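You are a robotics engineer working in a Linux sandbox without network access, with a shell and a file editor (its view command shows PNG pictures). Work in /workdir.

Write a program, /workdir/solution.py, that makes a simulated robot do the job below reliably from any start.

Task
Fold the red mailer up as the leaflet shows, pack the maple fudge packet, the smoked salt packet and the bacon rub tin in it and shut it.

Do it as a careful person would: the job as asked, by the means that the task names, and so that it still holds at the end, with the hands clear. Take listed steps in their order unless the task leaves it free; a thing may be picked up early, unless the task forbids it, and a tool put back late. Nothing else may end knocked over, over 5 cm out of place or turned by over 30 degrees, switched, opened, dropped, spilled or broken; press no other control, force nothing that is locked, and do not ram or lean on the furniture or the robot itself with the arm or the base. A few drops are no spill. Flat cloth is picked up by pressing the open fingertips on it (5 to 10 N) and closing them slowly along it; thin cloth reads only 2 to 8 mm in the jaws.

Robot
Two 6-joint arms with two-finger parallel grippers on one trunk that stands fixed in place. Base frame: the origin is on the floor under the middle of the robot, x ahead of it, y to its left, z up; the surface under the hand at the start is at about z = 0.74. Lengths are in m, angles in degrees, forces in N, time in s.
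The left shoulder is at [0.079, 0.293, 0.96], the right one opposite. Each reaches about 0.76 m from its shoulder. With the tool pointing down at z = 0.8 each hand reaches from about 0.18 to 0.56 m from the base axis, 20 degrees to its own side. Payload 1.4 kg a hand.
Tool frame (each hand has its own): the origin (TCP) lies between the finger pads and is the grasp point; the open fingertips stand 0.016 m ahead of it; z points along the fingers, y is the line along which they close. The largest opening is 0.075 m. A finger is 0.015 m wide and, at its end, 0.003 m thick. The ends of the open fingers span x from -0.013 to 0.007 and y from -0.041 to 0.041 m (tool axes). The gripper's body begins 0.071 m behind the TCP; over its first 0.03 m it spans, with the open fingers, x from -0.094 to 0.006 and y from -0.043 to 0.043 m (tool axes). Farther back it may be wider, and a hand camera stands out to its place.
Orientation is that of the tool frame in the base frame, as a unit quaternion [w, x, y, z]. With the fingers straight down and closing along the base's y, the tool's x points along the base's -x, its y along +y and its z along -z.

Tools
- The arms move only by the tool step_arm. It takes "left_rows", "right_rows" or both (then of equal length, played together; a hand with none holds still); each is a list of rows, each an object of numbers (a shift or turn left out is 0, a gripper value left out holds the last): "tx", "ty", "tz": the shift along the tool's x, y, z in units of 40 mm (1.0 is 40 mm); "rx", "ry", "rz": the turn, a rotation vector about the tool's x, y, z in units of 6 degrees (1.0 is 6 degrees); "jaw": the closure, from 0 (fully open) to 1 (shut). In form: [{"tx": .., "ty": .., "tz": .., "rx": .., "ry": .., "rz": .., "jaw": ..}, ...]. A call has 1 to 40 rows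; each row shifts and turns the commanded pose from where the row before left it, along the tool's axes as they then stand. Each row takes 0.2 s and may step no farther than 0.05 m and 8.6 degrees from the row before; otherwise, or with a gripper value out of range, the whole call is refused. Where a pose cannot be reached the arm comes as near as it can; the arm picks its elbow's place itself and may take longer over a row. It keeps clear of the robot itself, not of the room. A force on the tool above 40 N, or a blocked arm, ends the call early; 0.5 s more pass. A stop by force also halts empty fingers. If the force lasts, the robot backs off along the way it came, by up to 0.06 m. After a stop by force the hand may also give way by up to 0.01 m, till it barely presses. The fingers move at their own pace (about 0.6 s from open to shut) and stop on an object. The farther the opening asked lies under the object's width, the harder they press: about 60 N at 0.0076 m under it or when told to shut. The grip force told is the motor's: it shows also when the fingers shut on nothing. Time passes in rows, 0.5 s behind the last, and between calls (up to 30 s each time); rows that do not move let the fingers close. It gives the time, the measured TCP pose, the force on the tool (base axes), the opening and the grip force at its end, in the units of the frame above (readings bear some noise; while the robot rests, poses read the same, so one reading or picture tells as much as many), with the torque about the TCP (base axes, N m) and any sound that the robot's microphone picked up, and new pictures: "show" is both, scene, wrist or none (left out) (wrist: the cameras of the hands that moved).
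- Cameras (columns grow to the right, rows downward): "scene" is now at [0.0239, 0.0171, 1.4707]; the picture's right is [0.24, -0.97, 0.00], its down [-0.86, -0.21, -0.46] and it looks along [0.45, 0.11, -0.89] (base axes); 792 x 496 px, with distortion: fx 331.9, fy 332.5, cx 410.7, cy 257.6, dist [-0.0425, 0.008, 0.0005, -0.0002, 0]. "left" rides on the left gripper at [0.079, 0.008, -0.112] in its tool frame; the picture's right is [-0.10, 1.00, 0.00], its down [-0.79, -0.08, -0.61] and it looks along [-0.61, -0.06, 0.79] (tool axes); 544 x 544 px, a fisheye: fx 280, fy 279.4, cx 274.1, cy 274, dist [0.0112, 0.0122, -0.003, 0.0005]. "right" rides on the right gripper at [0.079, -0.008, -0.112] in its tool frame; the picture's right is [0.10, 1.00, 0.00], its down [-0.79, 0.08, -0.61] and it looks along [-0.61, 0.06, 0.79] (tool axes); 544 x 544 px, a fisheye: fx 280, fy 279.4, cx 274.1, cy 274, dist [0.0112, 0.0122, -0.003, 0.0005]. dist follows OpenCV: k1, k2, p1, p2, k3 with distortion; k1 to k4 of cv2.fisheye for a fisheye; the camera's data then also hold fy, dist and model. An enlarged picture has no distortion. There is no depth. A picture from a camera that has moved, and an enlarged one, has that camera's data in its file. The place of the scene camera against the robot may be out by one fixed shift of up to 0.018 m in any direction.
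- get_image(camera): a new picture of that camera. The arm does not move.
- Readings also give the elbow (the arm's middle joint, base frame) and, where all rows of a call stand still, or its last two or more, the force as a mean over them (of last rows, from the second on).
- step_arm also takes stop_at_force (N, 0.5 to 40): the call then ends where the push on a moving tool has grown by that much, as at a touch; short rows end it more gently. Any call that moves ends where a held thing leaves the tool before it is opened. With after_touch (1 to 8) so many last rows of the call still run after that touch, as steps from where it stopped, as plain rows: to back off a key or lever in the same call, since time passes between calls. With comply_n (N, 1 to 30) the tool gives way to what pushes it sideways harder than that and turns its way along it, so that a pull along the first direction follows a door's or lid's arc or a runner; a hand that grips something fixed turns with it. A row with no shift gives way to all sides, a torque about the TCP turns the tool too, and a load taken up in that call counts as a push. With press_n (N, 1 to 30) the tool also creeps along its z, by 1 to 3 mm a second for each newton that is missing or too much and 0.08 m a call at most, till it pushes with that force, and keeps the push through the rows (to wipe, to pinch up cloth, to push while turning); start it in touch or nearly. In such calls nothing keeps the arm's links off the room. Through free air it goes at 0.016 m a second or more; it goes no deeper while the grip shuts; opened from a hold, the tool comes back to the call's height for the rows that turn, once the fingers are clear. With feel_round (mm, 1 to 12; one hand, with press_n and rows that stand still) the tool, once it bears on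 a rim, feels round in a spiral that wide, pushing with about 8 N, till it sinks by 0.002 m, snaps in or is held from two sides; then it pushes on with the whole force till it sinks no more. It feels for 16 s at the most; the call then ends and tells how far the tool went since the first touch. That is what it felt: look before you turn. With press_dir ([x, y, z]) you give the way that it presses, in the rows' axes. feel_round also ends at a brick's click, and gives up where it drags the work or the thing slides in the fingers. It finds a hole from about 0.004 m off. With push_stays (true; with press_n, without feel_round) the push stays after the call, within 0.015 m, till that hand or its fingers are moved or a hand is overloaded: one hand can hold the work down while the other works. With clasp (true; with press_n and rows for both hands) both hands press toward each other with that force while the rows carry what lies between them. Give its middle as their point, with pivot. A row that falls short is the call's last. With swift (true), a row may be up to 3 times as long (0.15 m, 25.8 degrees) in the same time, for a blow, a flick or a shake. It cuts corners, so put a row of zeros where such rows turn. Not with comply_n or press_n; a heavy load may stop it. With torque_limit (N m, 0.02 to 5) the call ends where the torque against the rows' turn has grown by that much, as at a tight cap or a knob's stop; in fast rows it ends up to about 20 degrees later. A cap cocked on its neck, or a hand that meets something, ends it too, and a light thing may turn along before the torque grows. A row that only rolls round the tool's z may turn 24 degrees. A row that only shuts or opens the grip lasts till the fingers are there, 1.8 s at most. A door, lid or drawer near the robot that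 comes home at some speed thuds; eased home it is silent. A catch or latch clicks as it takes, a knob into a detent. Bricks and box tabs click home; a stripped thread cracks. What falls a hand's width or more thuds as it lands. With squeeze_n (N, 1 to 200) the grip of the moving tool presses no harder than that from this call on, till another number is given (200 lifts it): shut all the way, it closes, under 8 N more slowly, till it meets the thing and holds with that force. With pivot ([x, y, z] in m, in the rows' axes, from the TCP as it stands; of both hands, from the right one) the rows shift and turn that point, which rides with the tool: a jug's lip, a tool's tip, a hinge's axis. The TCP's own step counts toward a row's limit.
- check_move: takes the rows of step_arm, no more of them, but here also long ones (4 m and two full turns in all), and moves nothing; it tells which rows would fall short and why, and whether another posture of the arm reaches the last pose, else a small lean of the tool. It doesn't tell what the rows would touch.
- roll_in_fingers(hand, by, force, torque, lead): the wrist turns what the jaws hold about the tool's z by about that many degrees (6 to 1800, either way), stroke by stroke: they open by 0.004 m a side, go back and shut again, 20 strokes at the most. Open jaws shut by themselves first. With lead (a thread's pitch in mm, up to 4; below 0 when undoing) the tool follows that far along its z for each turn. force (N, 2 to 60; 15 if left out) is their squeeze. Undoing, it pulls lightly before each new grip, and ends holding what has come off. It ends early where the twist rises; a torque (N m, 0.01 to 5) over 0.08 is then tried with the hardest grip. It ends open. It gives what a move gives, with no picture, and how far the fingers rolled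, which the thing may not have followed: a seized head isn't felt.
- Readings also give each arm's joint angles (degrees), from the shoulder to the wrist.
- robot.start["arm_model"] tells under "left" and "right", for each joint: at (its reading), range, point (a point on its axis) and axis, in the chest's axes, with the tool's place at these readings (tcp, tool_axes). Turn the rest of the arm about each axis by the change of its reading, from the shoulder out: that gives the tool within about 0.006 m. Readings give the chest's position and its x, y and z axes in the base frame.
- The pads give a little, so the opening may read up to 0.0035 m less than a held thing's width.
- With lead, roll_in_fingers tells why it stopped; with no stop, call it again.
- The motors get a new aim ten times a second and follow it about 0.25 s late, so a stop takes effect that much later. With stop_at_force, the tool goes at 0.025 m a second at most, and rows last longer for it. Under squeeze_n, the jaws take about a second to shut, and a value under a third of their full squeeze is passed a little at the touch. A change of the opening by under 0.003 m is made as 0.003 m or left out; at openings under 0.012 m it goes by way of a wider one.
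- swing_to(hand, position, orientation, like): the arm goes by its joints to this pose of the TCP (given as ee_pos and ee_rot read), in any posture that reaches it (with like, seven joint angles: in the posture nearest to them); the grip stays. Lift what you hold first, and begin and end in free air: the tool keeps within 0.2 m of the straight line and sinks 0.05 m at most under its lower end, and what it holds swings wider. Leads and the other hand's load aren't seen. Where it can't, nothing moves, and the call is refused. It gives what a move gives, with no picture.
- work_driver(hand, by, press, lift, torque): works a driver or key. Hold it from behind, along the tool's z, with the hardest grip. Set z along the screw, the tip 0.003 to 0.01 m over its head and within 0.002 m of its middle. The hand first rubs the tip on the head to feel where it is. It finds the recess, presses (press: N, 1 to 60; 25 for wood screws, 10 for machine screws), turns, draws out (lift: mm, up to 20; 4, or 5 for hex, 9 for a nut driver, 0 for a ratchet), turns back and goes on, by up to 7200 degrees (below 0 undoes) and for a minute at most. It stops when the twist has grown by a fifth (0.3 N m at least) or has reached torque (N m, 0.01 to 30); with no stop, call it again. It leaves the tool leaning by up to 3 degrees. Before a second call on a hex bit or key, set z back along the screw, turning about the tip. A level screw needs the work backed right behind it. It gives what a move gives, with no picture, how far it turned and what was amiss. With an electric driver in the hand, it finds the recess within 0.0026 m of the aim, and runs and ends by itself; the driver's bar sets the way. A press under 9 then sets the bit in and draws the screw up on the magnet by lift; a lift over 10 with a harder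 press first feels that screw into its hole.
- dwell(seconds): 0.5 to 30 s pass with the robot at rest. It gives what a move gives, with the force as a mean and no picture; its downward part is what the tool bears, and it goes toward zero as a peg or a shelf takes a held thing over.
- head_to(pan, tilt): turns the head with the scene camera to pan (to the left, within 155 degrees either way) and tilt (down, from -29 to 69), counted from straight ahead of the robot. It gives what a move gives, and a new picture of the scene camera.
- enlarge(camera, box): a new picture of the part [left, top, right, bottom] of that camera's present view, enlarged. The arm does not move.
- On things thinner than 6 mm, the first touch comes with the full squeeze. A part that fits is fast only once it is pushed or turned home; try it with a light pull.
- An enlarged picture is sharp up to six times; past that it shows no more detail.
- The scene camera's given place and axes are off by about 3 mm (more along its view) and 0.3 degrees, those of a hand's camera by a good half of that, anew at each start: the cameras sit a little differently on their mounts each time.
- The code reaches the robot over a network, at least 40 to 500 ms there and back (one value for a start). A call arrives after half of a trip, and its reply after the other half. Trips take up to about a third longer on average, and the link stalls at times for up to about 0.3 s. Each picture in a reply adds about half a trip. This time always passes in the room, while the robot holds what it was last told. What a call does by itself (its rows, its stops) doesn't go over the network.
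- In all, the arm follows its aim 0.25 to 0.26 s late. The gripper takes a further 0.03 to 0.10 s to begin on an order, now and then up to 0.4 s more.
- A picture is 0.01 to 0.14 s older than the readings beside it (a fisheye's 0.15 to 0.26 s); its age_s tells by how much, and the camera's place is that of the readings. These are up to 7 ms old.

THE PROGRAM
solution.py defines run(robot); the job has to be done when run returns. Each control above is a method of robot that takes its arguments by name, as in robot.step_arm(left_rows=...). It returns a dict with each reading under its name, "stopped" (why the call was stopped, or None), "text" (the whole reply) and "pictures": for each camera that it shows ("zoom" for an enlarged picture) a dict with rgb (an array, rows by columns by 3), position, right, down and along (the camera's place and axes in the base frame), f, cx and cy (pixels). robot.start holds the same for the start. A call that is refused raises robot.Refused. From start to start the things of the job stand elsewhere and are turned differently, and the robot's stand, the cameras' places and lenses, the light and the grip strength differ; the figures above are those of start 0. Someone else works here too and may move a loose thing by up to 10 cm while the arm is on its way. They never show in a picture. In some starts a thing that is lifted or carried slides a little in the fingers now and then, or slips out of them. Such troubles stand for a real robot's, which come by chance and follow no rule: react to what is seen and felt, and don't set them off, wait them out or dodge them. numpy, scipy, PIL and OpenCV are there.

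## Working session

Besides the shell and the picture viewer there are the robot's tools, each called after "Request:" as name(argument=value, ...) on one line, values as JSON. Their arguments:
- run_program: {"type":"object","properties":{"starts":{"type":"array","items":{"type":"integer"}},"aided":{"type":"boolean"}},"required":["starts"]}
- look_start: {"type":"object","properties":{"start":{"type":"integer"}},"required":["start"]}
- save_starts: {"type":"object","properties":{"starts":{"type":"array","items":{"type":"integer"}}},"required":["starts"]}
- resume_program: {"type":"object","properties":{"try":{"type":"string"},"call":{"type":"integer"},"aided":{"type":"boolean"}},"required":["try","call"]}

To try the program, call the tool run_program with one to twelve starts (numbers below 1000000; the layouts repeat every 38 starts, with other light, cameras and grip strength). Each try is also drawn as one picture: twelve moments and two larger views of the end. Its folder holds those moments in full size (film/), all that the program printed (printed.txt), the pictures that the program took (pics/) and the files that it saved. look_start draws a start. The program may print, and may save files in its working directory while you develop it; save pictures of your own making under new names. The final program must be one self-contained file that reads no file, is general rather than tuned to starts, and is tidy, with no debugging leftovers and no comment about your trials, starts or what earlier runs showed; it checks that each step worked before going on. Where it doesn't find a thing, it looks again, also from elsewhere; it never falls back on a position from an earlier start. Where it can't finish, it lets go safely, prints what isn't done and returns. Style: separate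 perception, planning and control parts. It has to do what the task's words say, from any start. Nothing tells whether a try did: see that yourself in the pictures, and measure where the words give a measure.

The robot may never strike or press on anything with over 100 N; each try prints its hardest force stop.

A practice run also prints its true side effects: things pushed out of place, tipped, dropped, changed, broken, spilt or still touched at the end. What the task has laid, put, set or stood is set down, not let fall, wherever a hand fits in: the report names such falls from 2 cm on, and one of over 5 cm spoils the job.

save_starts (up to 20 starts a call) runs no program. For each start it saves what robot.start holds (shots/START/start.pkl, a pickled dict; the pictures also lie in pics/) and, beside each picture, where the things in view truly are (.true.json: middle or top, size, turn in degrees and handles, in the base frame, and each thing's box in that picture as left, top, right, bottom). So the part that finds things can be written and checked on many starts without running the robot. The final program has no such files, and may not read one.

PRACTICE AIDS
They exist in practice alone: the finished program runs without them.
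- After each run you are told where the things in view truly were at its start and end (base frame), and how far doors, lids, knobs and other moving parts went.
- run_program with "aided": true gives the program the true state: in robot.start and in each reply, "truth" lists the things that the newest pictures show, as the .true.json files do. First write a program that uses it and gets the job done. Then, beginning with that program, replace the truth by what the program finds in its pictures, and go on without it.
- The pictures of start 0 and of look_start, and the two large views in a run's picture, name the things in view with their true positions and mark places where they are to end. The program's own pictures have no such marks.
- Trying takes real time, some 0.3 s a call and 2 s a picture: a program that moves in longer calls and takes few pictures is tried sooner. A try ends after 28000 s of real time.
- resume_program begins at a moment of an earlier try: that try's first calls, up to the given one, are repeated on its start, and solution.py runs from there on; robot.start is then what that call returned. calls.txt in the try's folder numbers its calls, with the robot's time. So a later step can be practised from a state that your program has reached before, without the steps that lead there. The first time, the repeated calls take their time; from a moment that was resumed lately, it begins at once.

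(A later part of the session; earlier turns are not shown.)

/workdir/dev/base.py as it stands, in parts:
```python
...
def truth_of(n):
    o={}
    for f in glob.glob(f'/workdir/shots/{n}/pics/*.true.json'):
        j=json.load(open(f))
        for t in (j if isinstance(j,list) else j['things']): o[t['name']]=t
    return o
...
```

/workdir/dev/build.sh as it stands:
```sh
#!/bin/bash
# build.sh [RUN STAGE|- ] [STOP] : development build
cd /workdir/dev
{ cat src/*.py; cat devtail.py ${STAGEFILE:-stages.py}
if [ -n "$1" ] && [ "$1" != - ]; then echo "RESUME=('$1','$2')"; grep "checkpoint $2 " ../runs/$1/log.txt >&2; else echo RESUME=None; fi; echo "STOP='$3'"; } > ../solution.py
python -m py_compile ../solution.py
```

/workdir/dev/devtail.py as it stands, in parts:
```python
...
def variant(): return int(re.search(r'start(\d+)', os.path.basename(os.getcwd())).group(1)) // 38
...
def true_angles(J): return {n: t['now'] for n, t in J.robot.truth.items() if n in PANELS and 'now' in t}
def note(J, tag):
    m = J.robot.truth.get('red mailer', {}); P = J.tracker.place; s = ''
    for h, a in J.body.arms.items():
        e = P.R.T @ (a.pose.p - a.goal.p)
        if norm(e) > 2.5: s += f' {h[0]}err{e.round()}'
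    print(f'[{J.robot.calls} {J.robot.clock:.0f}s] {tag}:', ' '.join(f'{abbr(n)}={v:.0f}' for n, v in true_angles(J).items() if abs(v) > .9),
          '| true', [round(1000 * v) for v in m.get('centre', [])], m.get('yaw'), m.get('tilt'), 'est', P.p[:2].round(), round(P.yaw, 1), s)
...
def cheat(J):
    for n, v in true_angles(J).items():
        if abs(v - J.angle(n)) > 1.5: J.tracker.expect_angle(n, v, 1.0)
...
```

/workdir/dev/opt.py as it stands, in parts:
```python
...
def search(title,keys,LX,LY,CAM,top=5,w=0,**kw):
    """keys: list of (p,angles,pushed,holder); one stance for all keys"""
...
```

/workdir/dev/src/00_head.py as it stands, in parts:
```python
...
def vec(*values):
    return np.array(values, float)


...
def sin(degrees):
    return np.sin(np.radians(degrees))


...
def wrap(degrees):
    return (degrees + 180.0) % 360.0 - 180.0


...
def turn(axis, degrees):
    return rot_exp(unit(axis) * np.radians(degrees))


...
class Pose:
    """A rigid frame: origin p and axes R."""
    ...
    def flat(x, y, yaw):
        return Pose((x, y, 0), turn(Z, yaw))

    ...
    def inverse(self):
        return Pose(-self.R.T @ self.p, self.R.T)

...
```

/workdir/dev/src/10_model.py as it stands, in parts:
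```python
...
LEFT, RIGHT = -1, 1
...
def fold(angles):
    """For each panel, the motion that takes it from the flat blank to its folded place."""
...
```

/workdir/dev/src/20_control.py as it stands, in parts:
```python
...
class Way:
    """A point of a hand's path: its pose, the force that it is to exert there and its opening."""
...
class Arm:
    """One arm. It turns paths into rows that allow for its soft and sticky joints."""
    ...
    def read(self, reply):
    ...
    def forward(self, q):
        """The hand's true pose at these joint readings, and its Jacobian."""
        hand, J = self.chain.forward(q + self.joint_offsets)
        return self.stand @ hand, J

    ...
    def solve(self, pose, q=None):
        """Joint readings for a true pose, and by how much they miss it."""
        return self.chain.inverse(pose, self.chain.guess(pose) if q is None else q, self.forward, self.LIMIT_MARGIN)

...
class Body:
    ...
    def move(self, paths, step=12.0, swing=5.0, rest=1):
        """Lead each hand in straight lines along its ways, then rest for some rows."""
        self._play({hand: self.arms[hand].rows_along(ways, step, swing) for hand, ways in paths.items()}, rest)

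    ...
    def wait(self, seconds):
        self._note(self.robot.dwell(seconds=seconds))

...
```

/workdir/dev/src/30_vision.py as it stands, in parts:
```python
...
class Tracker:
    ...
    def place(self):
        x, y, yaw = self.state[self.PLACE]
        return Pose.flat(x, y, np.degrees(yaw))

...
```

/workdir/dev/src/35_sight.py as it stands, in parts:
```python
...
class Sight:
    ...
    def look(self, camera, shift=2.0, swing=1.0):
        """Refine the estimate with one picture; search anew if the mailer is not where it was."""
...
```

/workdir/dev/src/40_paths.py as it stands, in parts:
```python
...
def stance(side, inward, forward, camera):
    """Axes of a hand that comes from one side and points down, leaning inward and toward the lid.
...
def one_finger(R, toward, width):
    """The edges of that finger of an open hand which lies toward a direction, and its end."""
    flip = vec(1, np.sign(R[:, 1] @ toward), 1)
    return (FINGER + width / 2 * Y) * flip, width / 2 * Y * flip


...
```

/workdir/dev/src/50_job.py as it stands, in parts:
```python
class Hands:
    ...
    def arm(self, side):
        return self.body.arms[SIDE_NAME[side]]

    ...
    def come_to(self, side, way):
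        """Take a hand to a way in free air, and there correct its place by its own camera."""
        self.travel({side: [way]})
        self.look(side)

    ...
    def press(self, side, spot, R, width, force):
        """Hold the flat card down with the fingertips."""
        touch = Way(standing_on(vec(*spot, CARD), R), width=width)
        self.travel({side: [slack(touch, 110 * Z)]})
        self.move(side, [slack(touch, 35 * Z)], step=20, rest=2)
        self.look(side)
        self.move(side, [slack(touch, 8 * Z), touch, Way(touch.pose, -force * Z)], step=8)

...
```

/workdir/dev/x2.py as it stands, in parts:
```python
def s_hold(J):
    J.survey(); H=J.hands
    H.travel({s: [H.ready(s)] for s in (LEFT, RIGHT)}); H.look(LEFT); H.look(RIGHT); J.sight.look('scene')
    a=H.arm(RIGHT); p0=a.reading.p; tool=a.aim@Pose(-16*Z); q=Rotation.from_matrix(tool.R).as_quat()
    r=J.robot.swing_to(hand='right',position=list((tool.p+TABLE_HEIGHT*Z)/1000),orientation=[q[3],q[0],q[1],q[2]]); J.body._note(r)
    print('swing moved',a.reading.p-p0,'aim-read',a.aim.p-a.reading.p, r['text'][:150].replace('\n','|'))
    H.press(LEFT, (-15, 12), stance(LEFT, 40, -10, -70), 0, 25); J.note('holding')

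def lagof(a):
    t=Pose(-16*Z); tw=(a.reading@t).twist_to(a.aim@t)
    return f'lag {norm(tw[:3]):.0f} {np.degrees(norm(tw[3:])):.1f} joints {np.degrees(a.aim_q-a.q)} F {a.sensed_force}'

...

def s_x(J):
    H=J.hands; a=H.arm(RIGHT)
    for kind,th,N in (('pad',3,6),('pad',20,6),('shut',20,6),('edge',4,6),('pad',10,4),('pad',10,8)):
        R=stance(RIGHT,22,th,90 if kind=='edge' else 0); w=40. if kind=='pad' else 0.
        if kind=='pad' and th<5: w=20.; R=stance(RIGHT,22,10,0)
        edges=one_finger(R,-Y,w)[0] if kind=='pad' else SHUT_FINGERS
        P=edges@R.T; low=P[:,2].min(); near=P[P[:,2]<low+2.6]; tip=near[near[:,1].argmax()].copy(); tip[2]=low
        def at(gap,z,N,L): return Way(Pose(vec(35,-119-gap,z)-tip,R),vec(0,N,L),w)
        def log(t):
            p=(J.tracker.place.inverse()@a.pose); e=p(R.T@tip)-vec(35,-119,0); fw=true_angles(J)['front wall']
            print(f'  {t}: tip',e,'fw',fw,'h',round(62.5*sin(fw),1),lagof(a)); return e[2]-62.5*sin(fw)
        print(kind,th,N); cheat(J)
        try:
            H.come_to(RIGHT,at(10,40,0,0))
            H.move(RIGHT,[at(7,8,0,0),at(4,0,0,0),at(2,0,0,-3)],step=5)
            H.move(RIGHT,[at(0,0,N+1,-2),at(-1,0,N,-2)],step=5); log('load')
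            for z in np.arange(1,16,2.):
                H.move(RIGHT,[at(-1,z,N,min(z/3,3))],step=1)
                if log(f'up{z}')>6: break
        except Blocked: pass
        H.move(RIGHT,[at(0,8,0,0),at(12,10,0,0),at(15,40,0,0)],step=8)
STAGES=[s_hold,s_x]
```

```bash
cd /workdir; cat runs/024_start34/log.txt
```

```text
pad 3 6
  load: tip [ 2.2  0.4 -0.5] fw 0.0 h 0.0 lag 48 9.1 joints [-1.   0.9 -2.5 -6.5  2.2 -2.4] F [-12.2  -5.8   4.5]
  up1.0: tip [ 2.4  0.9 -0.2] fw 0.0 h 0.0 lag 65 12.1 joints [-0.9 -1.3 -2.8 -7.2  2.1 -2.3] F [-9.  -3.  -2.5]
  up3.0: tip [2.  1.2 1.1] fw 0.5 h 0.5 lag 74 13.7 joints [-0.9 -2.8 -2.8 -7.3  2.2 -2.1] F [-6.8 -2.1 -6.1]
  up5.0: tip [2.3 1.5 3.5] fw 2.6 h 2.8 lag 76 14.0 joints [-0.9 -2.8 -3.  -7.4  2.1 -2.2] F [-5.7 -0.8 -6.3]
  up7.0: tip [2.1 1.7 5.5] fw 4.6 h 5.0 lag 79 14.5 joints [-1.  -3.  -3.1 -7.6  2.  -2.3] F [-7.4 -2.  -5.4]
  up9.0: tip [2.4 2.  8. ] fw 6.9 h 7.5 lag 81 14.9 joints [-0.9 -3.1 -3.1 -8.   2.  -2.2] F [-7.1 -2.4 -7.3]
  up11.0: tip [ 2.   2.2 10. ] fw 8.5 h 9.2 lag 80 14.9 joints [-0.9 -3.1 -3.2 -7.8  2.1 -2.3] F [-6.6 -1.8 -7.8]
  up13.0: tip [-13.6  61.   47.8] fw 0.0 h 0.0 lag 14 2.5 joints [-0.3 -1.  -0.3 -0.9  0.8 -0.8] F [ 0.3  1.6 -1.8]
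pad 20 6
  load: tip [-0.5 -0.5 -0.7] fw 0.0 h 0.0 lag 43 8.1 joints [-1.1  0.8 -2.2 -5.9  1.9 -2.2] F [-12.3  -6.1   6.1]
  up1.0: tip [-0.8  0.4 -0. ] fw 0.1 h 0.1 lag 64 11.8 joints [-1.  -1.6 -2.5 -6.9  2.1 -2.3] F [-10.1  -3.3  -3.4]
  up3.0: tip [-1.   0.5  1.4] fw 1.0 h 1.1 lag 73 13.1 joints [-1.  -2.7 -2.7 -7.   2.3 -2.1] F [-8.1 -1.3 -6.4]
  up5.0: tip [-0.7  0.8  4.1] fw 3.5 h 3.8 lag 75 13.8 joints [-1.  -2.8 -2.7 -7.7  2.2 -2.2] F [-8.4 -2.5 -6.4]
  up7.0: tip [-0.8  1.1  6.2] fw 5.2 h 5.7 lag 78 14.4 joints [-1.  -2.9 -2.7 -8.1  2.2 -2.2] F [-7.9 -1.8 -6.8]
  up9.0: tip [-0.8  1.4  8.2] fw 7.1 h 7.7 lag 82 14.8 joints [-0.9 -3.1 -3.  -8.   2.3 -2.3] F [-8.  -1.4 -7.5]
  up11.0: tip [-0.7  1.6  9.8] fw 8.3 h 9.0 lag 82 14.8 joints [-0.9 -3.1 -3.  -8.   2.3 -2.3] F [-7.4 -1.2 -7.3]
  up13.0: tip [-17.3  58.7  51.7] fw 0.0 h 0.0 lag 14 2.5 joints [-0.4 -1.  -0.3 -0.9  0.8 -0.9] F [ 0.3  0.9 -2.1]
shut 20 6
  load: tip [-7.  34.  17.3] fw 0.0 h 0.0 lag 7 1.1 joints [-0.3  1.1 -0.9 -0.7  0.7 -0.7] F [-3.3 -2.9  3.5]
  up1.0: tip [-9.  38.9 21.5] fw 0.0 h 0.0 lag 23 3.6 joints [-0.2 -1.2 -1.1 -1.1  0.9 -0.6] F [-0.3  0.4 -4.3]
edge 4 6
   MISS right 54 [317. -76.  42.] [  52.   13.  143.    5.   92. -116.]
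   MISS right 7 [307. -68.  38.] [  52.   14.  143.    4.   92. -116.]
   MISS right 14 [309. -69.  34.] [  52.   15.  144.    3.   92. -116.]
   MISS right 21 [310. -70.  30.] [  52.   16.  144.    1.   92. -116.]
   MISS right 27 [312. -71.  26.] [  52.   17.  144.    0.   92. -116.]
   MISS right 34 [313. -73.  22.] [  52.   18.  144.   -1.   92. -116.]
   MISS right 41 [315. -74.  18.] [  52.   19.  144.   -2.   92. -116.]
   MISS right 48 [316. -75.  14.] [  52.   20.  144.   -3.   92. -116.]
   MISS right 55 [318. -76.  10.] [  52.   21.  145.   -4.   92. -116.]
   MISS right 55 [319. -76.   6.] [  52.   22.  144.   -5.   92. -116.]
   MISS right 55 [321. -76.   2.] [  52.   24.  144.   -6.   92. -116.]
   MISS right 56 [323. -75.   2.] [  51.   24.  144.   -6.   92. -116.]
   MISS right 8 [313. -67.   2.] [  51.   24.  144.   -6.   92. -116.]
   MISS right 16 [315. -68.   2.] [  51.   24.  144.   -6.   92. -116.]
   MISS right 24 [317. -69.   2.] [  51.   24.  143.   -6.   92. -116.]
   MISS right 32 [319. -71.   2.] [  51.   24.  143.   -6.   92. -116.]
   MISS right 40 [321. -72.   2.] [  51.   24.  143.   -6.   92. -116.]
   MISS right 48 [323. -73.   2.] [  51.   24.  143.   -6.   92. -116.]
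   MISS right 56 [325. -75.   2.] [  51.   24.  143.   -6.   92. -116.]
   MISS right 56 [326. -74.   2.] [  51.   24.  143.   -6.   92. -116.]
  load: tip [-15.3  16.   14.2] fw 0.0 h 0.0 lag 6 0.9 joints [-0.4  0.6 -0.7 -0.5  0.5 -0.6] F [-3.8 -1.5  3.2]
   MISS right 4 [315. -65.   2.] [  51.   24.  143.   -6.   92. -116.]
   MISS right 7 [315. -66.   2.] [  51.   24.  143.   -6.   92. -116.]
   MISS right 11 [316. -66.   2.] [  51.   24.  143.   -5.   92. -116.]
   MISS right 14 [317. -67.   2.] [  51.   24.  143.   -5.   92. -116.]
   MISS right 18 [318. -68.   2.] [  51.   24.  143.   -5.   92. -116.]
   MISS right 21 [318. -68.   2.] [  51.   24.  143.   -5.   92. -116.]
   MISS right 25 [319. -69.   2.] [  51.   24.  143.   -5.   92. -116.]
   MISS right 28 [320. -69.   2.] [  51.   24.  143.   -5.   92. -116.]
   MISS right 32 [320. -70.   2.] [  51.   24.  143.   -5.   92. -116.]
   MISS right 35 [321. -71.   2.] [  51.   24.  143.   -5.   92. -116.]
   MISS right 39 [322. -71.   2.] [  51.   24.  143.   -5.   92. -116.]
   MISS right 42 [323. -72.   2.] [  51.   24.  143.   -5.   92. -116.]
   MISS right 46 [323. -72.   2.] [  51.   24.  143.   -5.   92. -116.]
   MISS right 49 [324. -73.   2.] [  51.   24.  143.   -5.   92. -116.]
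   MISS right 53 [325. -74.   2.] [  51.   24.  143.   -5.   92. -116.]
   MISS right 56 [326. -74.   3.] [  51.   24.  143.   -5.   92. -116.]
  up1.0: tip [-18.4  23.4  21.7] fw 0.0 h 0.0 lag 21 3.4 joints [-0.2 -1.6 -0.6 -1.   0.9 -0.6] F [-0.3  1.  -4.6]
   MISS right 8 [315. -66.   4.] [  51.   24.  143.   -5.   92. -116.]
   MISS right 16 [317. -67.   5.] [  51.   23.  143.   -5.   92. -116.]
   MISS right 24 [318. -69.   6.] [  51.   23.  143.   -5.   92. -116.]
   MISS right 32 [320. -70.   7.] [  51.   23.  143.   -4.   92. -116.]
   MISS right 40 [322. -72.   8.] [  51.   23.  143.   -4.   92. -116.]
   MISS right 48 [323. -73.   9.] [  51.   22.  143.   -4.   92. -116.]
   MISS right 56 [325. -75.  10.] [  51.   22.  143.   -3.   92. -116.]
   MISS right 55 [319. -76.  11.] [  52.   21.  144.   -4.   92. -116.]
   MISS right 54 [313. -78.  12.] [  53.   20.  146.   -4.   92. -116.]
   MISS right 54 [312. -78.  19.] [  53.   18.  145.   -2.   92. -116.]
   MISS right 54 [311. -78.  27.] [  53.   16.  145.    0.   92. -116.]
   MISS right 54 [311. -78.  34.] [  53.   14.  145.    2.   92. -116.]
   MISS right 54 [310. -78.  42.] [  53.   12.  145.    4.   92. -116.]
pad 10 4
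  load: tip [-1.3  0.7 -0.4] fw 0.0 h 0.0 lag 29 5.4 joints [-0.9  0.7 -1.5 -3.9  1.  -1.8] F [-9.5 -3.3  4. ]
  up1.0: tip [-1.2  1.7  0.3] fw 0.0 h 0.0 lag 43 8.1 joints [-0.8 -1.2 -1.8 -4.5  1.  -1.7] F [-7.  -2.2 -0.7]
  up3.0: tip [-1.2  1.7  2.4] fw 0.0 h 0.0 lag 52 9.5 joints [-0.8 -2.3 -2.1 -4.6  1.  -1.6] F [-4.8 -0.7 -6. ]
  up5.0: tip [-11.7  35.9  21.2] fw 0.0 h 0.0 lag 18 2.9 joints [-0.4 -1.4 -0.5 -0.6  0.8 -0.6] F [-0.5  1.2 -2.8]
pad 10 8
  load: tip [-0.8  2.1  0.7] fw 0.0 h 0.0 lag 65 12.5 joints [-1.3  0.3 -2.9 -8.9  2.6 -2.5] F [-13.2  -5.5   4.9]
  up1.0: tip [-0.9  2.7  1.8] fw 0.6 h 0.7 lag 80 15.3 joints [-1.2 -1.5 -3.1 -9.7  2.6 -2.6] F [-12.8  -3.3  -0.9]
  up3.0: tip [-0.9  3.1  2.2] fw 0.7 h 0.8 lag 89 16.6 joints [-1.2 -2.9 -3.3 -9.5  2.6 -2.6] F [-9.2 -2.3 -5.7]
  up5.0: tip [-0.9  3.   3.7] fw 2.1 h 2.3 lag 92 17.1 joints [-1.2 -3.2 -3.5 -9.5  2.6 -2.6] F [-8.9 -2.  -5.9]
  up7.0: tip [-0.9  3.1  5.7] fw 3.5 h 3.8 lag 94 17.5 joints [-1.2 -3.3 -3.5 -9.8  2.5 -2.6] F [-9.7 -1.9 -7.2]
  up9.0: tip [-1.   3.4  8.1] fw 6.0 h 6.5 lag 97 17.9 joints [-1.3 -3.4 -3.7 -9.9  2.4 -2.7] F [-8.6 -2.5 -6.7]
  up11.0: tip [-1.   3.7  9.7] fw 7.4 h 8.0 lag 96 17.8 joints [-1.2 -3.5 -3.6 -9.8  2.4 -2.7] F [-8.4 -3.2 -6.7]
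  up13.0: tip [-1.   3.9 11.5] fw 8.9 h 9.7 lag 96 18.0 joints [ -1.2  -3.6  -3.4 -10.    2.5  -2.6] F [-8.6 -2.4 -8.3]
  up15.0: tip [-20.5  78.   58.8] fw 0.0 h 0.0 lag 13 2.2 joints [-0.6 -0.9 -0.1 -0.7  0.8 -0.8] F [ 0.5  1.9 -1.9]
=== checkpoint s_x call 70
[70 112s] end:  | true [430, -13, 741] -75.0 0 est [441. -14.] -76.4  lerr[-5. -3. -8.]
```

```bash
cd /workdir/dev
cat > t2.py <<'E'
exec(open('/workdir/dev/base.py').read())
for n in range(38):
    t=truth_of(n); m=t['red mailer']; P=Pose.flat(m['centre'][0]*1000,m['centre'][1]*1000,m['yaw'])
    it=[(k.split()[1],np.array(t[k]['centre'][:2])*1000) if k in t else (k.split()[1],None) for k in ('maple fudge packet','smoked salt packet','bacon rub tin')]
    print(n,P.p[:2].round().astype(int),'dyaw',int(wrap(m['yaw']+90)),'edge',P(vec(0,-119,0))[:2].round().astype(int),' '.join(f'{a}{b.round().astype(int) if b is not None else None}' for a,b in it))
E
OMP_NUM_THREADS=1 python t2.py; cat top.py
```

```text
0 [306 -50] dyaw 10 edge [189 -71] fudge[357 304] salt[566 141] rub[ 506 -276]
1 [360  38] dyaw 15 edge [245   7] fudge[561 239] salt[300 344] rub[ 504 -290]
2 [ 304 -140] dyaw 80 edge [ 283 -257] fudge[493 182] salt[289 262] rub[ 309 -410]
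3 [260 -47] dyaw -11 edge [143 -24] fudge[466 190] salt[365 312] rub[ 388 -278]
4 [460 188] dyaw -67 edge [414 298] fudge[468 418] salt[312 341] rub[336 -19]
5 [462 -94] dyaw 50 edge [ 386 -185] fudge[545 315] salt[419 337] rub[ 369 -470]
6 [499  28] dyaw -52 edge [426 122] fudge[579 291] salt[295 283] rub[ 480 -374]
7 [418  57] dyaw -65 edge [368 165] fudge[381 289] salt[568 286] rub[ 342 -228]
8 [445 -13] dyaw 30 edge [342 -73] fudge[403 376] salt[505 308] rub[ 464 -343]
9 [462  16] dyaw -15 edge [347  47] fudge[426 316] salt[605 333] rub[ 471 -324]
10 [429  50] dyaw -58 edge [366 151] fudge[338 253] salt[411 378] rub[ 225 -164]
11 [364  38] dyaw -62 edge [308 143] fudge[644  78] salt[545 285] rub[ 229 -168]
12 [ 437 -101] dyaw -6 edge [319 -89] fudge[440 291] salt[522 195] rub[ 529 -405]
13 [443  12] dyaw 82 edge [ 426 -106] fudge[216 249] salt[234 370] rub[ 471 -278]
14 [508  35] dyaw 56 edge [441 -64] fudge[469 472] salt[550 351] rub[ 510 -265]
15 [317  -2] dyaw -21 edge [206  41] fudge[486 214] salt[411 319] rub[ 314 -300]
16 [334 -32] dyaw -26 edge [227  20] fudge[530 225] salt[351 261] rub[ 522 -379]
17 [456   2] dyaw -3 edge [337   8] fudge[568 217] salt[448 338] rub[ 681 -278]
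18 [379 -74] dyaw 41 edge [ 289 -152] fudge[342 262] salt[440 361] rub[ 433 -345]
19 [332  19] dyaw 15 edge [217 -12] fudge[489 308] salt[237 378] rub[ 297 -361]
20 [ 453 -147] dyaw -5 edge [ 334 -137] fudge[394 273] salt[532 248] rub[ 684 -410]
21 [301 177] dyaw -32 edge [200 240] fudge[222 350] salt[313 433] rub[ 334 -225]
22 [437  35] dyaw -13 edge [321  62] fudge[291 266] salt[390 316] rub[ 286 -276]
23 [473 150] dyaw -163 edge [587 185] fudge[324 314] salt[539 372] rub[ 477 -145]
24 [359 -70] dyaw -15 edge [244 -39] fudge[315 212] salt[547 280] rub[ 451 -329]
25 [452 -50] dyaw -5 edge [333 -40] fudge[732 203] salt[537 264] rub[ 619 -305]
26 [317 -31] dyaw -16 edge [203   2] fudge[515 182] salt[341 303] rub[ 546 -244]
27 [427 -18] dyaw -36 edge [331  52] fudge[353 253] salt[368 363] rub[ 424 -246]
28 [381 172] dyaw -12 edge [265 197] fudge[426 437] salt[227 345] rub[ 320 -311]
29 [392 -39] dyaw -8 edge [274 -22] fudge[499 243] salt[251 134] rub[ 313 -333]
30 [340  10] dyaw -75 edge [309 125] fudge[410 182] salt[310 228] rub[ 281 -386]
31 [506 -77] dyaw 112 edge [ 551 -187] fudge[524 459] salt[365 344] rub[ 553 -264]
32 [349 -97] dyaw 8 edge [ 231 -114] fudge[483  86] salt[604 186] rub[ 370 -419]
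33 [290  30] dyaw 62 edge [234 -75] fudge[298 349] salt[442 374] rub[ 234 -137]
34 [429 -13] dyaw 14 edge [314 -42] fudge[623 214] salt[537 332] rub[ 362 -271]
35 [ 419 -194] dyaw 89 edge [ 417 -313] fudge[411 318] salt[363 155] rub[ 334 -456]
36 [348   5] dyaw -21 edge [237  48] fudge[404 346] salt[508 180] rub[ 641 -259]
37 [403 134] dyaw -24 edge [294 182] fudge[622 246] salt[339 459] rub[ 376 -125]
exec(open('/workdir/dev/base.py').read())
import sys
ims=[]
for n in range(int(sys.argv[1]),int(sys.argv[2])):
    s=pickle.load(open(f'shots/{n}/start.pkl','rb'));p=Picture('scene',s['pictures']['scene'])
    xs=np.arange(950,100,-3.6);ys=np.arange(680,-680,-3.6)
    P=np.stack(np.broadcast_arrays(xs[:,None],ys[None,:],0*xs[:,None]),-1).astype(float)
    im=p.sample(s['pictures']['scene']['rgb'],p.project(P))[...,::-1].copy()
    for x in (250,700): r=int((950-x)/3.6);im[r,::3]=(0,255,255)
    for y in (-400,0,400): c=int((680-y)/3.6);im[::4,c]=(0,255,255)
    cv2.putText(im,str(n),(2,14),0,.5,(255,255,0),2);ims.append(im)
save(ims,4)
```

```bash
cd /workdir/dev; cat > t1.py <<'E'
exec(open('/workdir/dev/base.py').read()); exec(open('src/40_paths.py').read())
import re
a=ARMS['right']; box=Pose.flat(441,-15,-76)
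for l in open('/workdir/runs/024_start34/log.txt'):
    if l[0] in 'pse' : k,th,N=l.split(); th=10 if th=='3' else float(th); print(l,end=''); continue
    m=re.search(r'(\S+): tip.*fw (\S+).*joints \[(.*?)\]',l)
    if not m or k!='pad': continue
    lag=np.radians([float(x) for x in m[3].split()]); R=stance(RIGHT,22,th,0)
    q=a.solve(box@Pose((35,-100,3),R))[0]; q2=a.solve(box@Pose((35,-100,4),R))[0]; J=a.chain.forward(q)[1]
    s=np.sign(q2-q); tau=(lag-s*a.DEAD_BAND*vec(.5,1,1,1,.5,.5))*a.STIFFNESS; W=1/(a.DEAD_BAND*a.STIFFNESS)
    F=np.linalg.lstsq(J[:3].T*W[:,None],tau*W,rcond=None)[0]; print('  ',m[1],m[2],box.R.T@F,s)
E
OMP_NUM_THREADS=1 python t1.py; ls ../runs/024_start34/ ../runs/021_start34/pics
```

```text
pad 3 6
   load 0.0 [ -1.    7.7 -10. ] [-1. -1. -1.  1. -1. -1.]
   up1.0 0.0 [-0.3  6.6 -3. ] [-1. -1. -1.  1. -1. -1.]
   up3.0 0.5 [0.4 5.7 1.7] [-1. -1. -1.  1. -1. -1.]
   up5.0 2.6 [0.4 5.7 2.2] [-1. -1. -1.  1. -1. -1.]
   up7.0 4.6 [0.5 5.6 3.4] [-1. -1. -1.  1. -1. -1.]
   up9.0 6.9 [0.3 5.9 3. ] [-1. -1. -1.  1. -1. -1.]
   up11.0 8.5 [0.4 5.7 3.3] [-1. -1. -1.  1. -1. -1.]
   up13.0 0.0 [-0.4  2.5 -5.9] [-1. -1. -1.  1. -1. -1.]
pad 20 6
   load 0.0 [ -2.1  11.3 -16. ] [-1. -1. -1.  1. -1. -1.]
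   up1.0 0.1 [-0.6  7.9 -4.7] [-1. -1. -1.  1. -1. -1.]
   up3.0 1.0 [0.3 5.8 1.1] [-1. -1. -1.  1. -1. -1.]
   up5.0 3.5 [0.  6.4 0.8] [-1. -1. -1.  1. -1. -1.]
   up7.0 5.2 [-0.1  6.6  0.9] [-1. -1. -1.  1. -1. -1.]
   up9.0 7.1 [0.2 5.9 2.7] [-1. -1. -1.  1. -1. -1.]
   up11.0 8.3 [0.2 5.9 2.7] [-1. -1. -1.  1. -1. -1.]
   up13.0 0.0 [-0.4  3.6 -5.7] [-1. -1. -1.  1. -1. -1.]
shut 20 6
edge 4 6
pad 10 4
   load 0.0 [-1.   5.4 -9. ] [-1. -1. -1.  1. -1. -1.]
   up1.0 0.0 [-0.4  4.5 -2.9] [-1. -1. -1.  1. -1. -1.]
   up3.0 0.0 [0.2 3.7 1.4] [-1. -1. -1.  1. -1. -1.]
   up5.0 0.0 [ 0.2  1.9 -3.3] [-1. -1. -1.  1. -1. -1.]
pad 10 8
   load 0.0 [-0.9  9.  -8.4] [-1. -1. -1.  1. -1. -1.]
   up1.0 0.6 [-0.4  8.4 -3.3] [-1. -1. -1.  1. -1. -1.]
   up3.0 0.7 [0.4 7.3 1.9] [-1. -1. -1.  1. -1. -1.]
   up5.0 2.1 [0.6 7.  3.5] [-1. -1. -1.  1. -1. -1.]
   up7.0 3.5 [0.4 7.1 3.6] [-1. -1. -1.  1. -1. -1.]
   up9.0 6.0 [0.6 7.  4.9] [-1. -1. -1.  1. -1. -1.]
   up11.0 7.4 [0.5 6.9 4.6] [-1. -1. -1.  1. -1. -1.]
   up13.0 8.9 [0.5 7.1 4.1] [-1. -1. -1.  1. -1. -1.]
   up15.0 0.0 [-0.   2.4 -5.5] [-1. -1. -1.  1. -1. -1.]
../runs/021_start34/pics:
019_right.json
019_right.png
023_right.json
023_right.png

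../runs/024_start34/:
c_s_x.pkl
calls.txt
film
film.png
log.txt
p015.pkl
p027.pkl
p039.pkl
p045.pkl
p051.pkl
p059.pkl
pics
printed.txt
solution.py
```

```bash
cd /workdir; python -c "
import cv2
im=cv2.imread('runs/021_start34/pics/023_right.png'); print(im.shape)
c=im[230:400,170:380]; cv2.imwrite('view/a.png',cv2.resize(c,None,fx=4,fy=4,interpolation=cv2.INTER_CUBIC))"
```

```text
(544, 544, 3)
```

View /workdir/view/a.png

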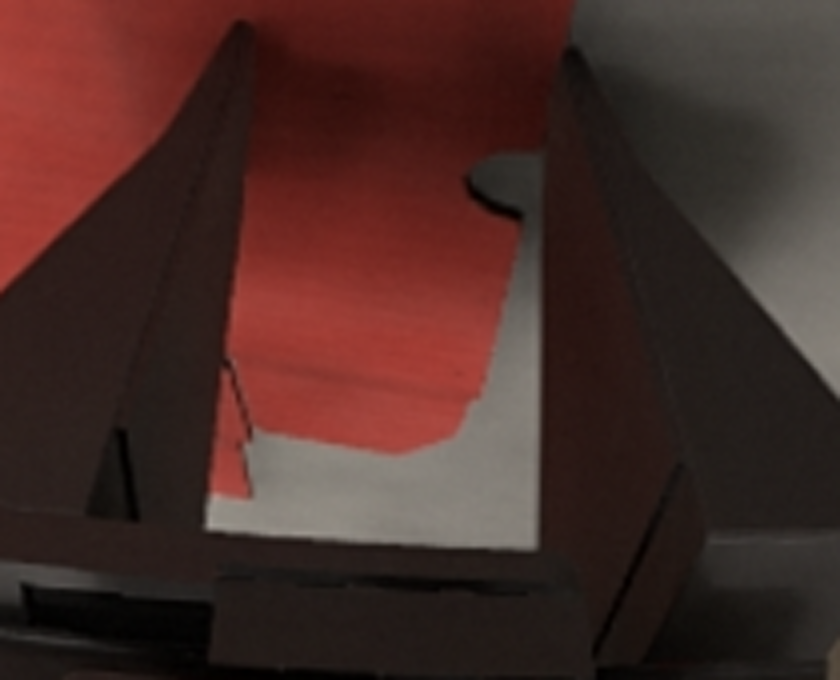

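```bash
cd /workdir/dev; python - <<'E'
s=open('x2.py').read()
s=s[:s.index('def s_x')].replace("H.press(LEFT, (-15, 12), stance(LEFT, 40, -10, -70), 0, 25)","H.press(LEFT, (-45, 12), stance(LEFT, 25, 0, -45), 0, 24)")+'''
def s_x(J):
    Arm.MOST_BEND=.3
    H=J.hands; a=H.arm(RIGHT)
    for N in (6.5,8,9.5,11,12.5):
        th=(10,4,18)[variant()%3]
        R=turn(Z,-6)@stance(RIGHT,20,th,0); w=16.+10*(th>5)
        edges=one_finger(R,-Y,w)[0]
        P=edges@R.T; tip=P[(P[:,2]-.5*P[:,1]).argmin()].copy(); tip[2]=P[:,2].min()
        def at(al,gap,z,N,L):
            M=fold({'front wall':al})['front wall']
            return Way(Pose(M(vec(35,-119-gap,z))-tip,R),M.R@vec(0,N,L),w)
        def log(t):
            p=(J.tracker.place.inverse()@a.pose); e=p(R.T@tip)-vec(35,-119,0); fw=true_angles(J)['front wall']
            print(f'  {t}: tip',e,'fw',fw,'h',round(62.5*sin(fw),1),lagof(a)); return fw
        print(th,N); cheat(J)
        try:
            H.come_to(RIGHT,at(0,10,40,0,0))
            H.move(RIGHT,[at(0,7,8,0,0),at(0,4,0,0,0),at(0,2,0,0,-3)],step=5)
            H.move(RIGHT,[at(0,0,0,6.5,-2)],step=5); log('load')
            H.move(RIGHT,[at(al,0,0,np.interp(al,[2,7],[6.5,N]),np.interp(al,[0,2,9,20],[-1,2,4,5])) for al in (1,2,3.5,5,7,9,11,13,15,18,21,24,27)],step=8)
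            if log('up')>15:
                J.body.wait(4); log('held'); H.move(RIGHT,[at(27,0,0,6,5),at(20,0,0,2,2),at(10,10,0,0,0),at(10,15,40,0,0)]); log('off'); break
        except Blocked: pass
        H.move(RIGHT,[at(0,0,30,0,0),at(0,15,40,0,0)],step=8); J.note('x'); J.sight.look('scene')
STAGES=[s_hold,s_x]
'''
open('x2.py','w').write(s)
E
STAGEFILE=x2.py ./build.sh - -
```

```text
(no output)
```

Request:
run_program(starts=[34,72,110,55], aided=true)

```text
start 34: the program ran to its end; ended at 76 s after 48 calls; force stops 0; side effects: gift box is still touched; picture: runs/025_start34/film.png
truly, at the start (base frame, m): red mailer middle [0.429, -0.013, 0.741], turned -76.0 degrees; maple fudge packet middle [0.623, 0.214, 0.749], turned -144.0 degrees; red mailer inside top [0.433, -0.012, 0.743], turned -76.0 degrees; smoked salt packet middle [0.537, 0.332, 0.749], turned 117.0 degrees; bacon rub tin middle [0.362, -0.271, 0.749], turned -15.0 degrees; red mailer left front ear middle [0.315, 0.082, 0.741], turned to -0.0 degrees (shut 90.0, open 0.0); red mailer left inner wall middle [0.379, 0.18, 0.741], turned to 0.0 degrees (shut 90.0, open 0.0); red mailer left wall top middle [0.388, 0.147, 0.741], turned to 0.0 degrees (shut 90.0, open 0.0); red mailer left outer wall middle [0.396, 0.113, 0.741], turned to -0.0 degrees (shut 90.0, open 0.0); red mailer front wall middle [0.344, -0.035, 0.741], turned to 0.0 degrees (shut 90.0, open 0.0); red mailer right front ear middle [0.375, -0.151, 0.741], turned to -0.0 degrees (shut 90.0, open 0.0); red mailer left back ear middle [0.483, 0.125, 0.741], turned to 0.0 degrees (shut 90.0, open 0.0); red mailer right outer wall middle [0.461, -0.139, 0.741], turned to -0.0 degrees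 (shut 90.0, open 0.0); red mailer right wall top middle [0.47, -0.172, 0.741], turned to 0.0 degrees (shut 90.0, open 0.0); red mailer back wall middle [0.514, 0.009, 0.741], turned to -0.0 degrees (shut 90.0, open 0.0); red mailer left lid wing middle [0.57, 0.138, 0.741], turned to 0.0 degrees (shut 90.0, open 0.0)
truly, at the end (base frame, m): red mailer middle [0.429, -0.013, 0.741], turned -75.0 degrees; maple fudge packet middle [0.623, 0.214, 0.749], turned -144.0 degrees; red mailer inside top [0.433, -0.012, 0.743], turned -75.0 degrees; bacon rub tin middle [0.362, -0.271, 0.749], turned -15.0 degrees; red mailer front wall middle [0.344, -0.035, 0.741], turned to 0.0 degrees (shut 90.0, open 0.0); red mailer left outer wall middle [0.396, 0.113, 0.742], turned to 0.0 degrees (shut 90.0, open 0.0); red mailer back wall middle [0.514, 0.009, 0.741], turned to 0.0 degrees (shut 90.0, open 0.0); red mailer right front ear middle [0.375, -0.151, 0.742], turned to 0.0 degrees (shut 90.0, open 0.0); red mailer left back ear middle [0.483, 0.125, 0.742], turned to 0.0 degrees (shut 90.0, open 0.0); red mailer left wall top middle [0.388, 0.147, 0.742], turned to -0.0 degrees (shut 90.0, open 0.0); red mailer left front ear middle [0.315, 0.082, 0.742], turned to 0.0 degrees (shut 90.0, open 0.0); red mailer left inner wall middle [0.379, 0.18, 0.742], turned to -0.0 degrees (shut 90.0, open 0.0); red mailer right outer wall middle [0.461, -0.139, 0.741], turned to 0.0 degrees (shut 90.0, open 0.0); red mailer lid middle [0.598, 0.031, 0.742], turned to -0.0 degrees (shut 90.0, open 0.0); red mailer left lid wing middle [0.571, 0.138, 0.741], turned to 0.0 degrees (shut 90.0, open 0.0); red mailer right wall top middle [0.47, -0.172, 0.742], turned to -0.0 degrees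 (shut 90.0, open 0.0)
truly, parts that move: red mailer left front ear turns from 90 (shut) to 0 (open) degrees: -0 at the start, -0 to -0 on the way, 0 at the end; red mailer left inner wall turns from 90 (shut) to 0 (open) degrees: 0 at the start, 0 to 0 on the way, -0 at the end; red mailer left wall top turns from 90 (shut) to 0 (open) degrees: 0 at the start, 0 to 0 on the way, -0 at the end; red mailer left outer wall turns from 90 (shut) to 0 (open) degrees: -0 at the start, -0 to -0 on the way, 0 at the end; red mailer front wall turns from 90 (shut) to 0 (open) degrees: 0 at the start, 0 to 0 on the way, 0 at the end; red mailer right front ear turns from 90 (shut) to 0 (open) degrees: -0 at the start, -0 to -0 on the way, 0 at the end; red mailer left back ear turns from 90 (shut) to 0 (open) degrees: 0 at the start, 0 to 0 on the way, 0 at the end; red mailer right outer wall turns from 90 (shut) to 0 (open) degrees: -0 at the start, -0 to -0 on the way, 0 at the end

start 72: the program ran to its end; ended at 73 s after 48 calls; force stops 0; side effects: gift box is still touched; picture: runs/025_start72/film.png
truly, at the start (base frame, m): red mailer middle [0.429, -0.013, 0.741], turned -76.0 degrees; maple fudge packet middle [0.623, 0.214, 0.749], turned -144.0 degrees; red mailer inside top [0.433, -0.012, 0.743], turned -76.0 degrees; smoked salt packet middle [0.537, 0.332, 0.749], turned 117.0 degrees; bacon rub tin middle [0.362, -0.271, 0.749], turned -15.0 degrees; red mailer right front ear middle [0.375, -0.151, 0.741], turned to -0.0 degrees (shut 90.0, open 0.0); red mailer front wall middle [0.344, -0.035, 0.741], turned to 0.0 degrees (shut 90.0, open 0.0); red mailer left front ear middle [0.315, 0.082, 0.741], turned to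 -0.0 degrees (shut 90.0, open 0.0); red mailer right outer wall middle [0.461, -0.139, 0.741], turned to -0.0 degrees (shut 90.0, open 0.0); red mailer right wall top middle [0.47, -0.172, 0.741], turned to 0.0 degrees (shut 90.0, open 0.0); red mailer left wall top middle [0.388, 0.147, 0.741], turned to 0.0 degrees (shut 90.0, open 0.0); red mailer left outer wall middle [0.396, 0.113, 0.741], turned to -0.0 degrees (shut 90.0, open 0.0); red mailer left inner wall middle [0.379, 0.18, 0.741], turned to 0.0 degrees (shut 90.0, open 0.0); red mailer right inner wall middle [0.479, -0.206, 0.741], turned to 0.0 degrees (shut 90.0, open 0.0); red mailer left back ear middle [0.483, 0.125, 0.741], turned to 0.0 degrees (shut 90.0, open 0.0); red mailer right back ear middle [0.543, -0.107, 0.741], turned to 0.0 degrees (shut 90.0, open 0.0)
truly, at the end (base frame, m): red mailer middle [0.429, -0.013, 0.741], turned -75.0 degrees; maple fudge packet middle [0.623, 0.214, 0.749], turned -144.0 degrees; red mailer inside top [0.433, -0.012, 0.743], turned -75.0 degrees; smoked salt packet middle [0.537, 0.332, 0.749], turned 117.0 degrees; bacon rub tin middle [0.362, -0.271, 0.749], turned -15.0 degrees; red mailer front wall middle [0.344, -0.035, 0.741], turned to 0.0 degrees (shut 90.0, open 0.0); red mailer left outer wall middle [0.396, 0.113, 0.742], turned to 0.1 degrees (shut 90.0, open 0.0); red mailer back wall middle [0.514, 0.009, 0.741], turned to 0.0 degrees (shut 90.0, open 0.0); red mailer left back ear middle [0.483, 0.125, 0.742], turned to 0.0 degrees (shut 90.0, open 0.0); red mailer right front ear middle [0.375, -0.151, 0.742], turned to 0.0 degrees (shut 90.0, open 0.0); red mailer left wall top middle [0.388, 0.147, 0.742], turned to -0.0 degrees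 (shut 90.0, open 0.0); red mailer left front ear middle [0.315, 0.082, 0.742], turned to 0.0 degrees (shut 90.0, open 0.0); red mailer left inner wall middle [0.379, 0.18, 0.742], turned to -0.0 degrees (shut 90.0, open 0.0); red mailer right outer wall middle [0.462, -0.139, 0.742], turned to 0.0 degrees (shut 90.0, open 0.0); red mailer lid middle [0.598, 0.031, 0.742], turned to -0.0 degrees (shut 90.0, open 0.0); red mailer left lid wing middle [0.571, 0.138, 0.741], turned to 0.0 degrees (shut 90.0, open 0.0)
truly, parts that move: red mailer right front ear turns from 90 (shut) to 0 (open) degrees: -0 at the start, -0 to -0 on the way, 0 at the end; red mailer front wall turns from 90 (shut) to 0 (open) degrees: 0 at the start, 0 to 0 on the way, 0 at the end; red mailer left front ear turns from 90 (shut) to 0 (open) degrees: -0 at the start, -0 to -0 on the way, 0 at the end; red mailer right outer wall turns from 90 (shut) to 0 (open) degrees: -0 at the start, -0 to -0 on the way, 0 at the end; red mailer right wall top turns from 90 (shut) to 0 (open) degrees: 0 at the start, 0 to 0 on the way, -0 at the end; red mailer left wall top turns from 90 (shut) to 0 (open) degrees: 0 at the start, 0 to 0 on the way, -0 at the end; red mailer left outer wall turns from 90 (shut) to 0 (open) degrees: -0 at the start, -0 to 0.1 on the way, 0.1 at the end; red mailer left inner wall turns from 90 (shut) to 0 (open) degrees: 0 at the start, 0 to 0 on the way, -0 at the end

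start 110: the program ran to its end; ended at 86 s after 48 calls; force stops 0; side effects: gift box is still touched; picture: runs/025_start110/film.png
truly, at the start (base frame, m): red mailer middle [0.429, -0.013, 0.741], turned -76.0 degrees; maple fudge packet middle [0.623, 0.214, 0.749], turned -144.0 degrees; red mailer inside top [0.433, -0.012, 0.743], turned -76.0 degrees; smoked salt packet middle [0.537, 0.331, 0.749], turned 117.0 degrees; bacon rub tin middle [0.362, -0.271, 0.749], turned -15.0 degrees; red mailer front wall middle [0.344, -0.035, 0.741], turned to 0.0 degrees (shut 90.0, open 0.0); red mailer right front ear middle [0.375, -0.151, 0.741], turned to -0.0 degrees (shut 90.0, open 0.0); red mailer left front ear middle [0.315, 0.082, 0.741], turned to -0.0 degrees (shut 90.0, open 0.0); red mailer right outer wall middle [0.461, -0.139, 0.741], turned to -0.0 degrees (shut 90.0, open 0.0); red mailer left wall top middle [0.388, 0.147, 0.741], turned to 0.0 degrees (shut 90.0, open 0.0); red mailer left outer wall middle [0.396, 0.113, 0.741], turned to -0.0 degrees (shut 90.0, open 0.0); red mailer left inner wall middle [0.379, 0.18, 0.741], turned to 0.0 degrees (shut 90.0, open 0.0); red mailer right wall top middle [0.47, -0.173, 0.741], turned to 0.0 degrees (shut 90.0, open 0.0); red mailer right inner wall middle [0.478, -0.206, 0.741], turned to 0.0 degrees (shut 90.0, open 0.0); red mailer back wall middle [0.514, 0.009, 0.741], turned to -0.0 degrees (shut 90.0, open 0.0); red mailer left back ear middle [0.483, 0.125, 0.741], turned to 0.0 degrees (shut 90.0, open 0.0)
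truly, at the end (base frame, m): red mailer middle [0.43, -0.013, 0.741], turned -75.0 degrees; maple fudge packet middle [0.623, 0.214, 0.749], turned -144.0 degrees; red mailer inside top [0.433, -0.012, 0.743], turned -75.0 degrees; smoked salt packet middle [0.537, 0.331, 0.749], turned 117.0 degrees; bacon rub tin middle [0.362, -0.271, 0.749], turned -15.0 degrees; red mailer left outer wall middle [0.397, 0.113, 0.742], turned to 0.4 degrees (shut 90.0, open 0.0); red mailer front wall middle [0.345, -0.035, 0.741], turned to 0.0 degrees (shut 90.0, open 0.0); red mailer back wall middle [0.515, 0.01, 0.741], turned to 0.0 degrees (shut 90.0, open 0.0); red mailer right front ear middle [0.376, -0.151, 0.742], turned to 0.0 degrees (shut 90.0, open 0.0); red mailer left back ear middle [0.483, 0.125, 0.742], turned to 0.0 degrees (shut 90.0, open 0.0); red mailer left wall top middle [0.388, 0.147, 0.742], turned to -0.0 degrees (shut 90.0, open 0.0); red mailer left front ear middle [0.315, 0.081, 0.742], turned to 0.2 degrees (shut 90.0, open 0.0); red mailer left inner wall middle [0.379, 0.18, 0.742], turned to -0.0 degrees (shut 90.0, open 0.0); red mailer right outer wall middle [0.462, -0.138, 0.742], turned to 0.1 degrees (shut 90.0, open 0.0); red mailer lid middle [0.598, 0.031, 0.742], turned to -0.0 degrees (shut 90.0, open 0.0); red mailer left lid wing middle [0.571, 0.138, 0.742], turned to 0.0 degrees (shut 90.0, open 0.0)
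truly, parts that move: red mailer front wall turns from 90 (shut) to 0 (open) degrees: 0 at the start, 0 to 0 on the way, 0 at the end; red mailer right front ear turns from 90 (shut) to 0 (open) degrees: -0 at the start, -0 to -0 on the way, 0 at the end; red mailer left front ear turns from 90 (shut) to 0 (open) degrees: -0 at the start, -0 to 0.2 on the way, 0.2 at the end; red mailer right outer wall turns from 90 (shut) to 0 (open) degrees: -0 at the start, -0 to 0.1 on the way, 0.1 at the end; red mailer left wall top turns from 90 (shut) to 0 (open) degrees: 0 at the start, 0 to 0 on the way, -0 at the end; red mailer left outer wall turns from 90 (shut) to 0 (open) degrees: -0 at the start, -0 to 0.4 on the way, 0.4 at the end; red mailer left inner wall turns from 90 (shut) to 0 (open) degrees: 0 at the start, 0 to 0 on the way, -0 at the end; red mailer right wall top turns from 90 (shut) to 0 (open) degrees: 0 at the start, -0.1 to 0 on the way, -0.1 at the end

start 55: the program ran to its end; ended at 82 s after 48 calls; force stops 0; side effects: gift box is still touched; picture: runs/025_start55/film.png
truly, at the start (base frame, m): red mailer middle [0.456, 0.002, 0.741], turned -93.0 degrees; maple fudge packet middle [0.568, 0.217, 0.749], turned 133.0 degrees; red mailer inside top [0.46, 0.002, 0.743], turned -93.0 degrees; smoked salt packet middle [0.449, 0.338, 0.749], turned -59.0 degrees; bacon rub tin middle [0.681, -0.279, 0.749], turned 152.0 degrees; red mailer right front ear middle [0.364, -0.114, 0.741], turned to -0.0 degrees (shut 90.0, open 0.0); red mailer front wall middle [0.369, 0.006, 0.741], turned to 0.0 degrees (shut 90.0, open 0.0); red mailer right outer wall middle [0.45, -0.128, 0.741], turned to -0.0 degrees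 (shut 90.0, open 0.0); red mailer right wall top middle [0.449, -0.163, 0.741], turned to 0.0 degrees (shut 90.0, open 0.0); copper coil middle [0.379, 0.619, 0.757], turned -90.0 degrees; red mailer right inner wall middle [0.447, -0.197, 0.741], turned to 0.0 degrees (shut 90.0, open 0.0); coil rest middle [0.379, 0.619, 0.747], turned -90.0 degrees; red mailer right back ear middle [0.537, -0.122, 0.741], turned to 0.0 degrees (shut 90.0, open 0.0); red mailer left front ear middle [0.375, 0.126, 0.741], turned to -0.0 degrees (shut 90.0, open 0.0); red mailer back wall middle [0.544, -0.002, 0.741], turned to -0.0 degrees (shut 90.0, open 0.0); red mailer left outer wall middle [0.462, 0.132, 0.741], turned to -0.0 degrees (shut 90.0, open 0.0)
truly, at the end (base frame, m): red mailer middle [0.457, 0.002, 0.741], turned -93.0 degrees; maple fudge packet middle [0.568, 0.217, 0.749], turned 133.0 degrees; red mailer inside top [0.461, 0.002, 0.743], turned -93.0 degrees; bacon rub tin middle [0.681, -0.279, 0.749], turned 152.0 degrees; red mailer front wall middle [0.369, 0.006, 0.741], turned to 0.0 degrees (shut 90.0, open 0.0); red mailer left outer wall middle [0.462, 0.132, 0.742], turned to 0.4 degrees (shut 90.0, open 0.0); red mailer back wall middle [0.545, -0.002, 0.742], turned to 0.0 degrees (shut 90.0, open 0.0); red mailer right front ear middle [0.365, -0.114, 0.742], turned to 0.0 degrees (shut 90.0, open 0.0); red mailer left back ear middle [0.549, 0.118, 0.742], turned to 0.0 degrees (shut 90.0, open 0.0); red mailer left wall top middle [0.464, 0.167, 0.742], turned to -0.0 degrees (shut 90.0, open 0.0); red mailer left front ear middle [0.375, 0.126, 0.742], turned to 0.0 degrees (shut 90.0, open 0.0); red mailer left inner wall middle [0.465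, 0.201, 0.742], turned to -0.0 degrees (shut 90.0, open 0.0); red mailer right outer wall middle [0.451, -0.128, 0.742], turned to 0.1 degrees (shut 90.0, open 0.0); red mailer lid middle [0.631, -0.006, 0.742], turned to -0.0 degrees (shut 90.0, open 0.0); red mailer left lid wing middle [0.636, 0.104, 0.742], turned to 0.0 degrees (shut 90.0, open 0.0); red mailer right wall top middle [0.449, -0.163, 0.742], turned to -0.0 degrees (shut 90.0, open 0.0)
truly, parts that move: red mailer right front ear turns from 90 (shut) to 0 (open) degrees: -0 at the start, -0 to -0 on the way, 0 at the end; red mailer front wall turns from 90 (shut) to 0 (open) degrees: 0 at the start, 0 to 0 on the way, 0 at the end; red mailer right outer wall turns from 90 (shut) to 0 (open) degrees: -0 at the start, -0 to 0.1 on the way, 0.1 at the end; red mailer right wall top turns from 90 (shut) to 0 (open) degrees: 0 at the start, 0 to 0 on the way, -0 at the end; red mailer right inner wall turns from 90 (shut) to 0 (open) degrees: 0 at the start, 0 to 0 on the way, -0 at the end; red mailer right back ear turns from 90 (shut) to 0 (open) degrees: 0 at the start, 0 to 0 on the way, 0 at the end; red mailer left front ear turns from 90 (shut) to 0 (open) degrees: -0 at the start, -0 to -0 on the way, 0 at the end; red mailer back wall turns from 90 (shut) to 0 (open) degrees: -0 at the start, -0 to 0.1 on the way, 0 at the end
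```

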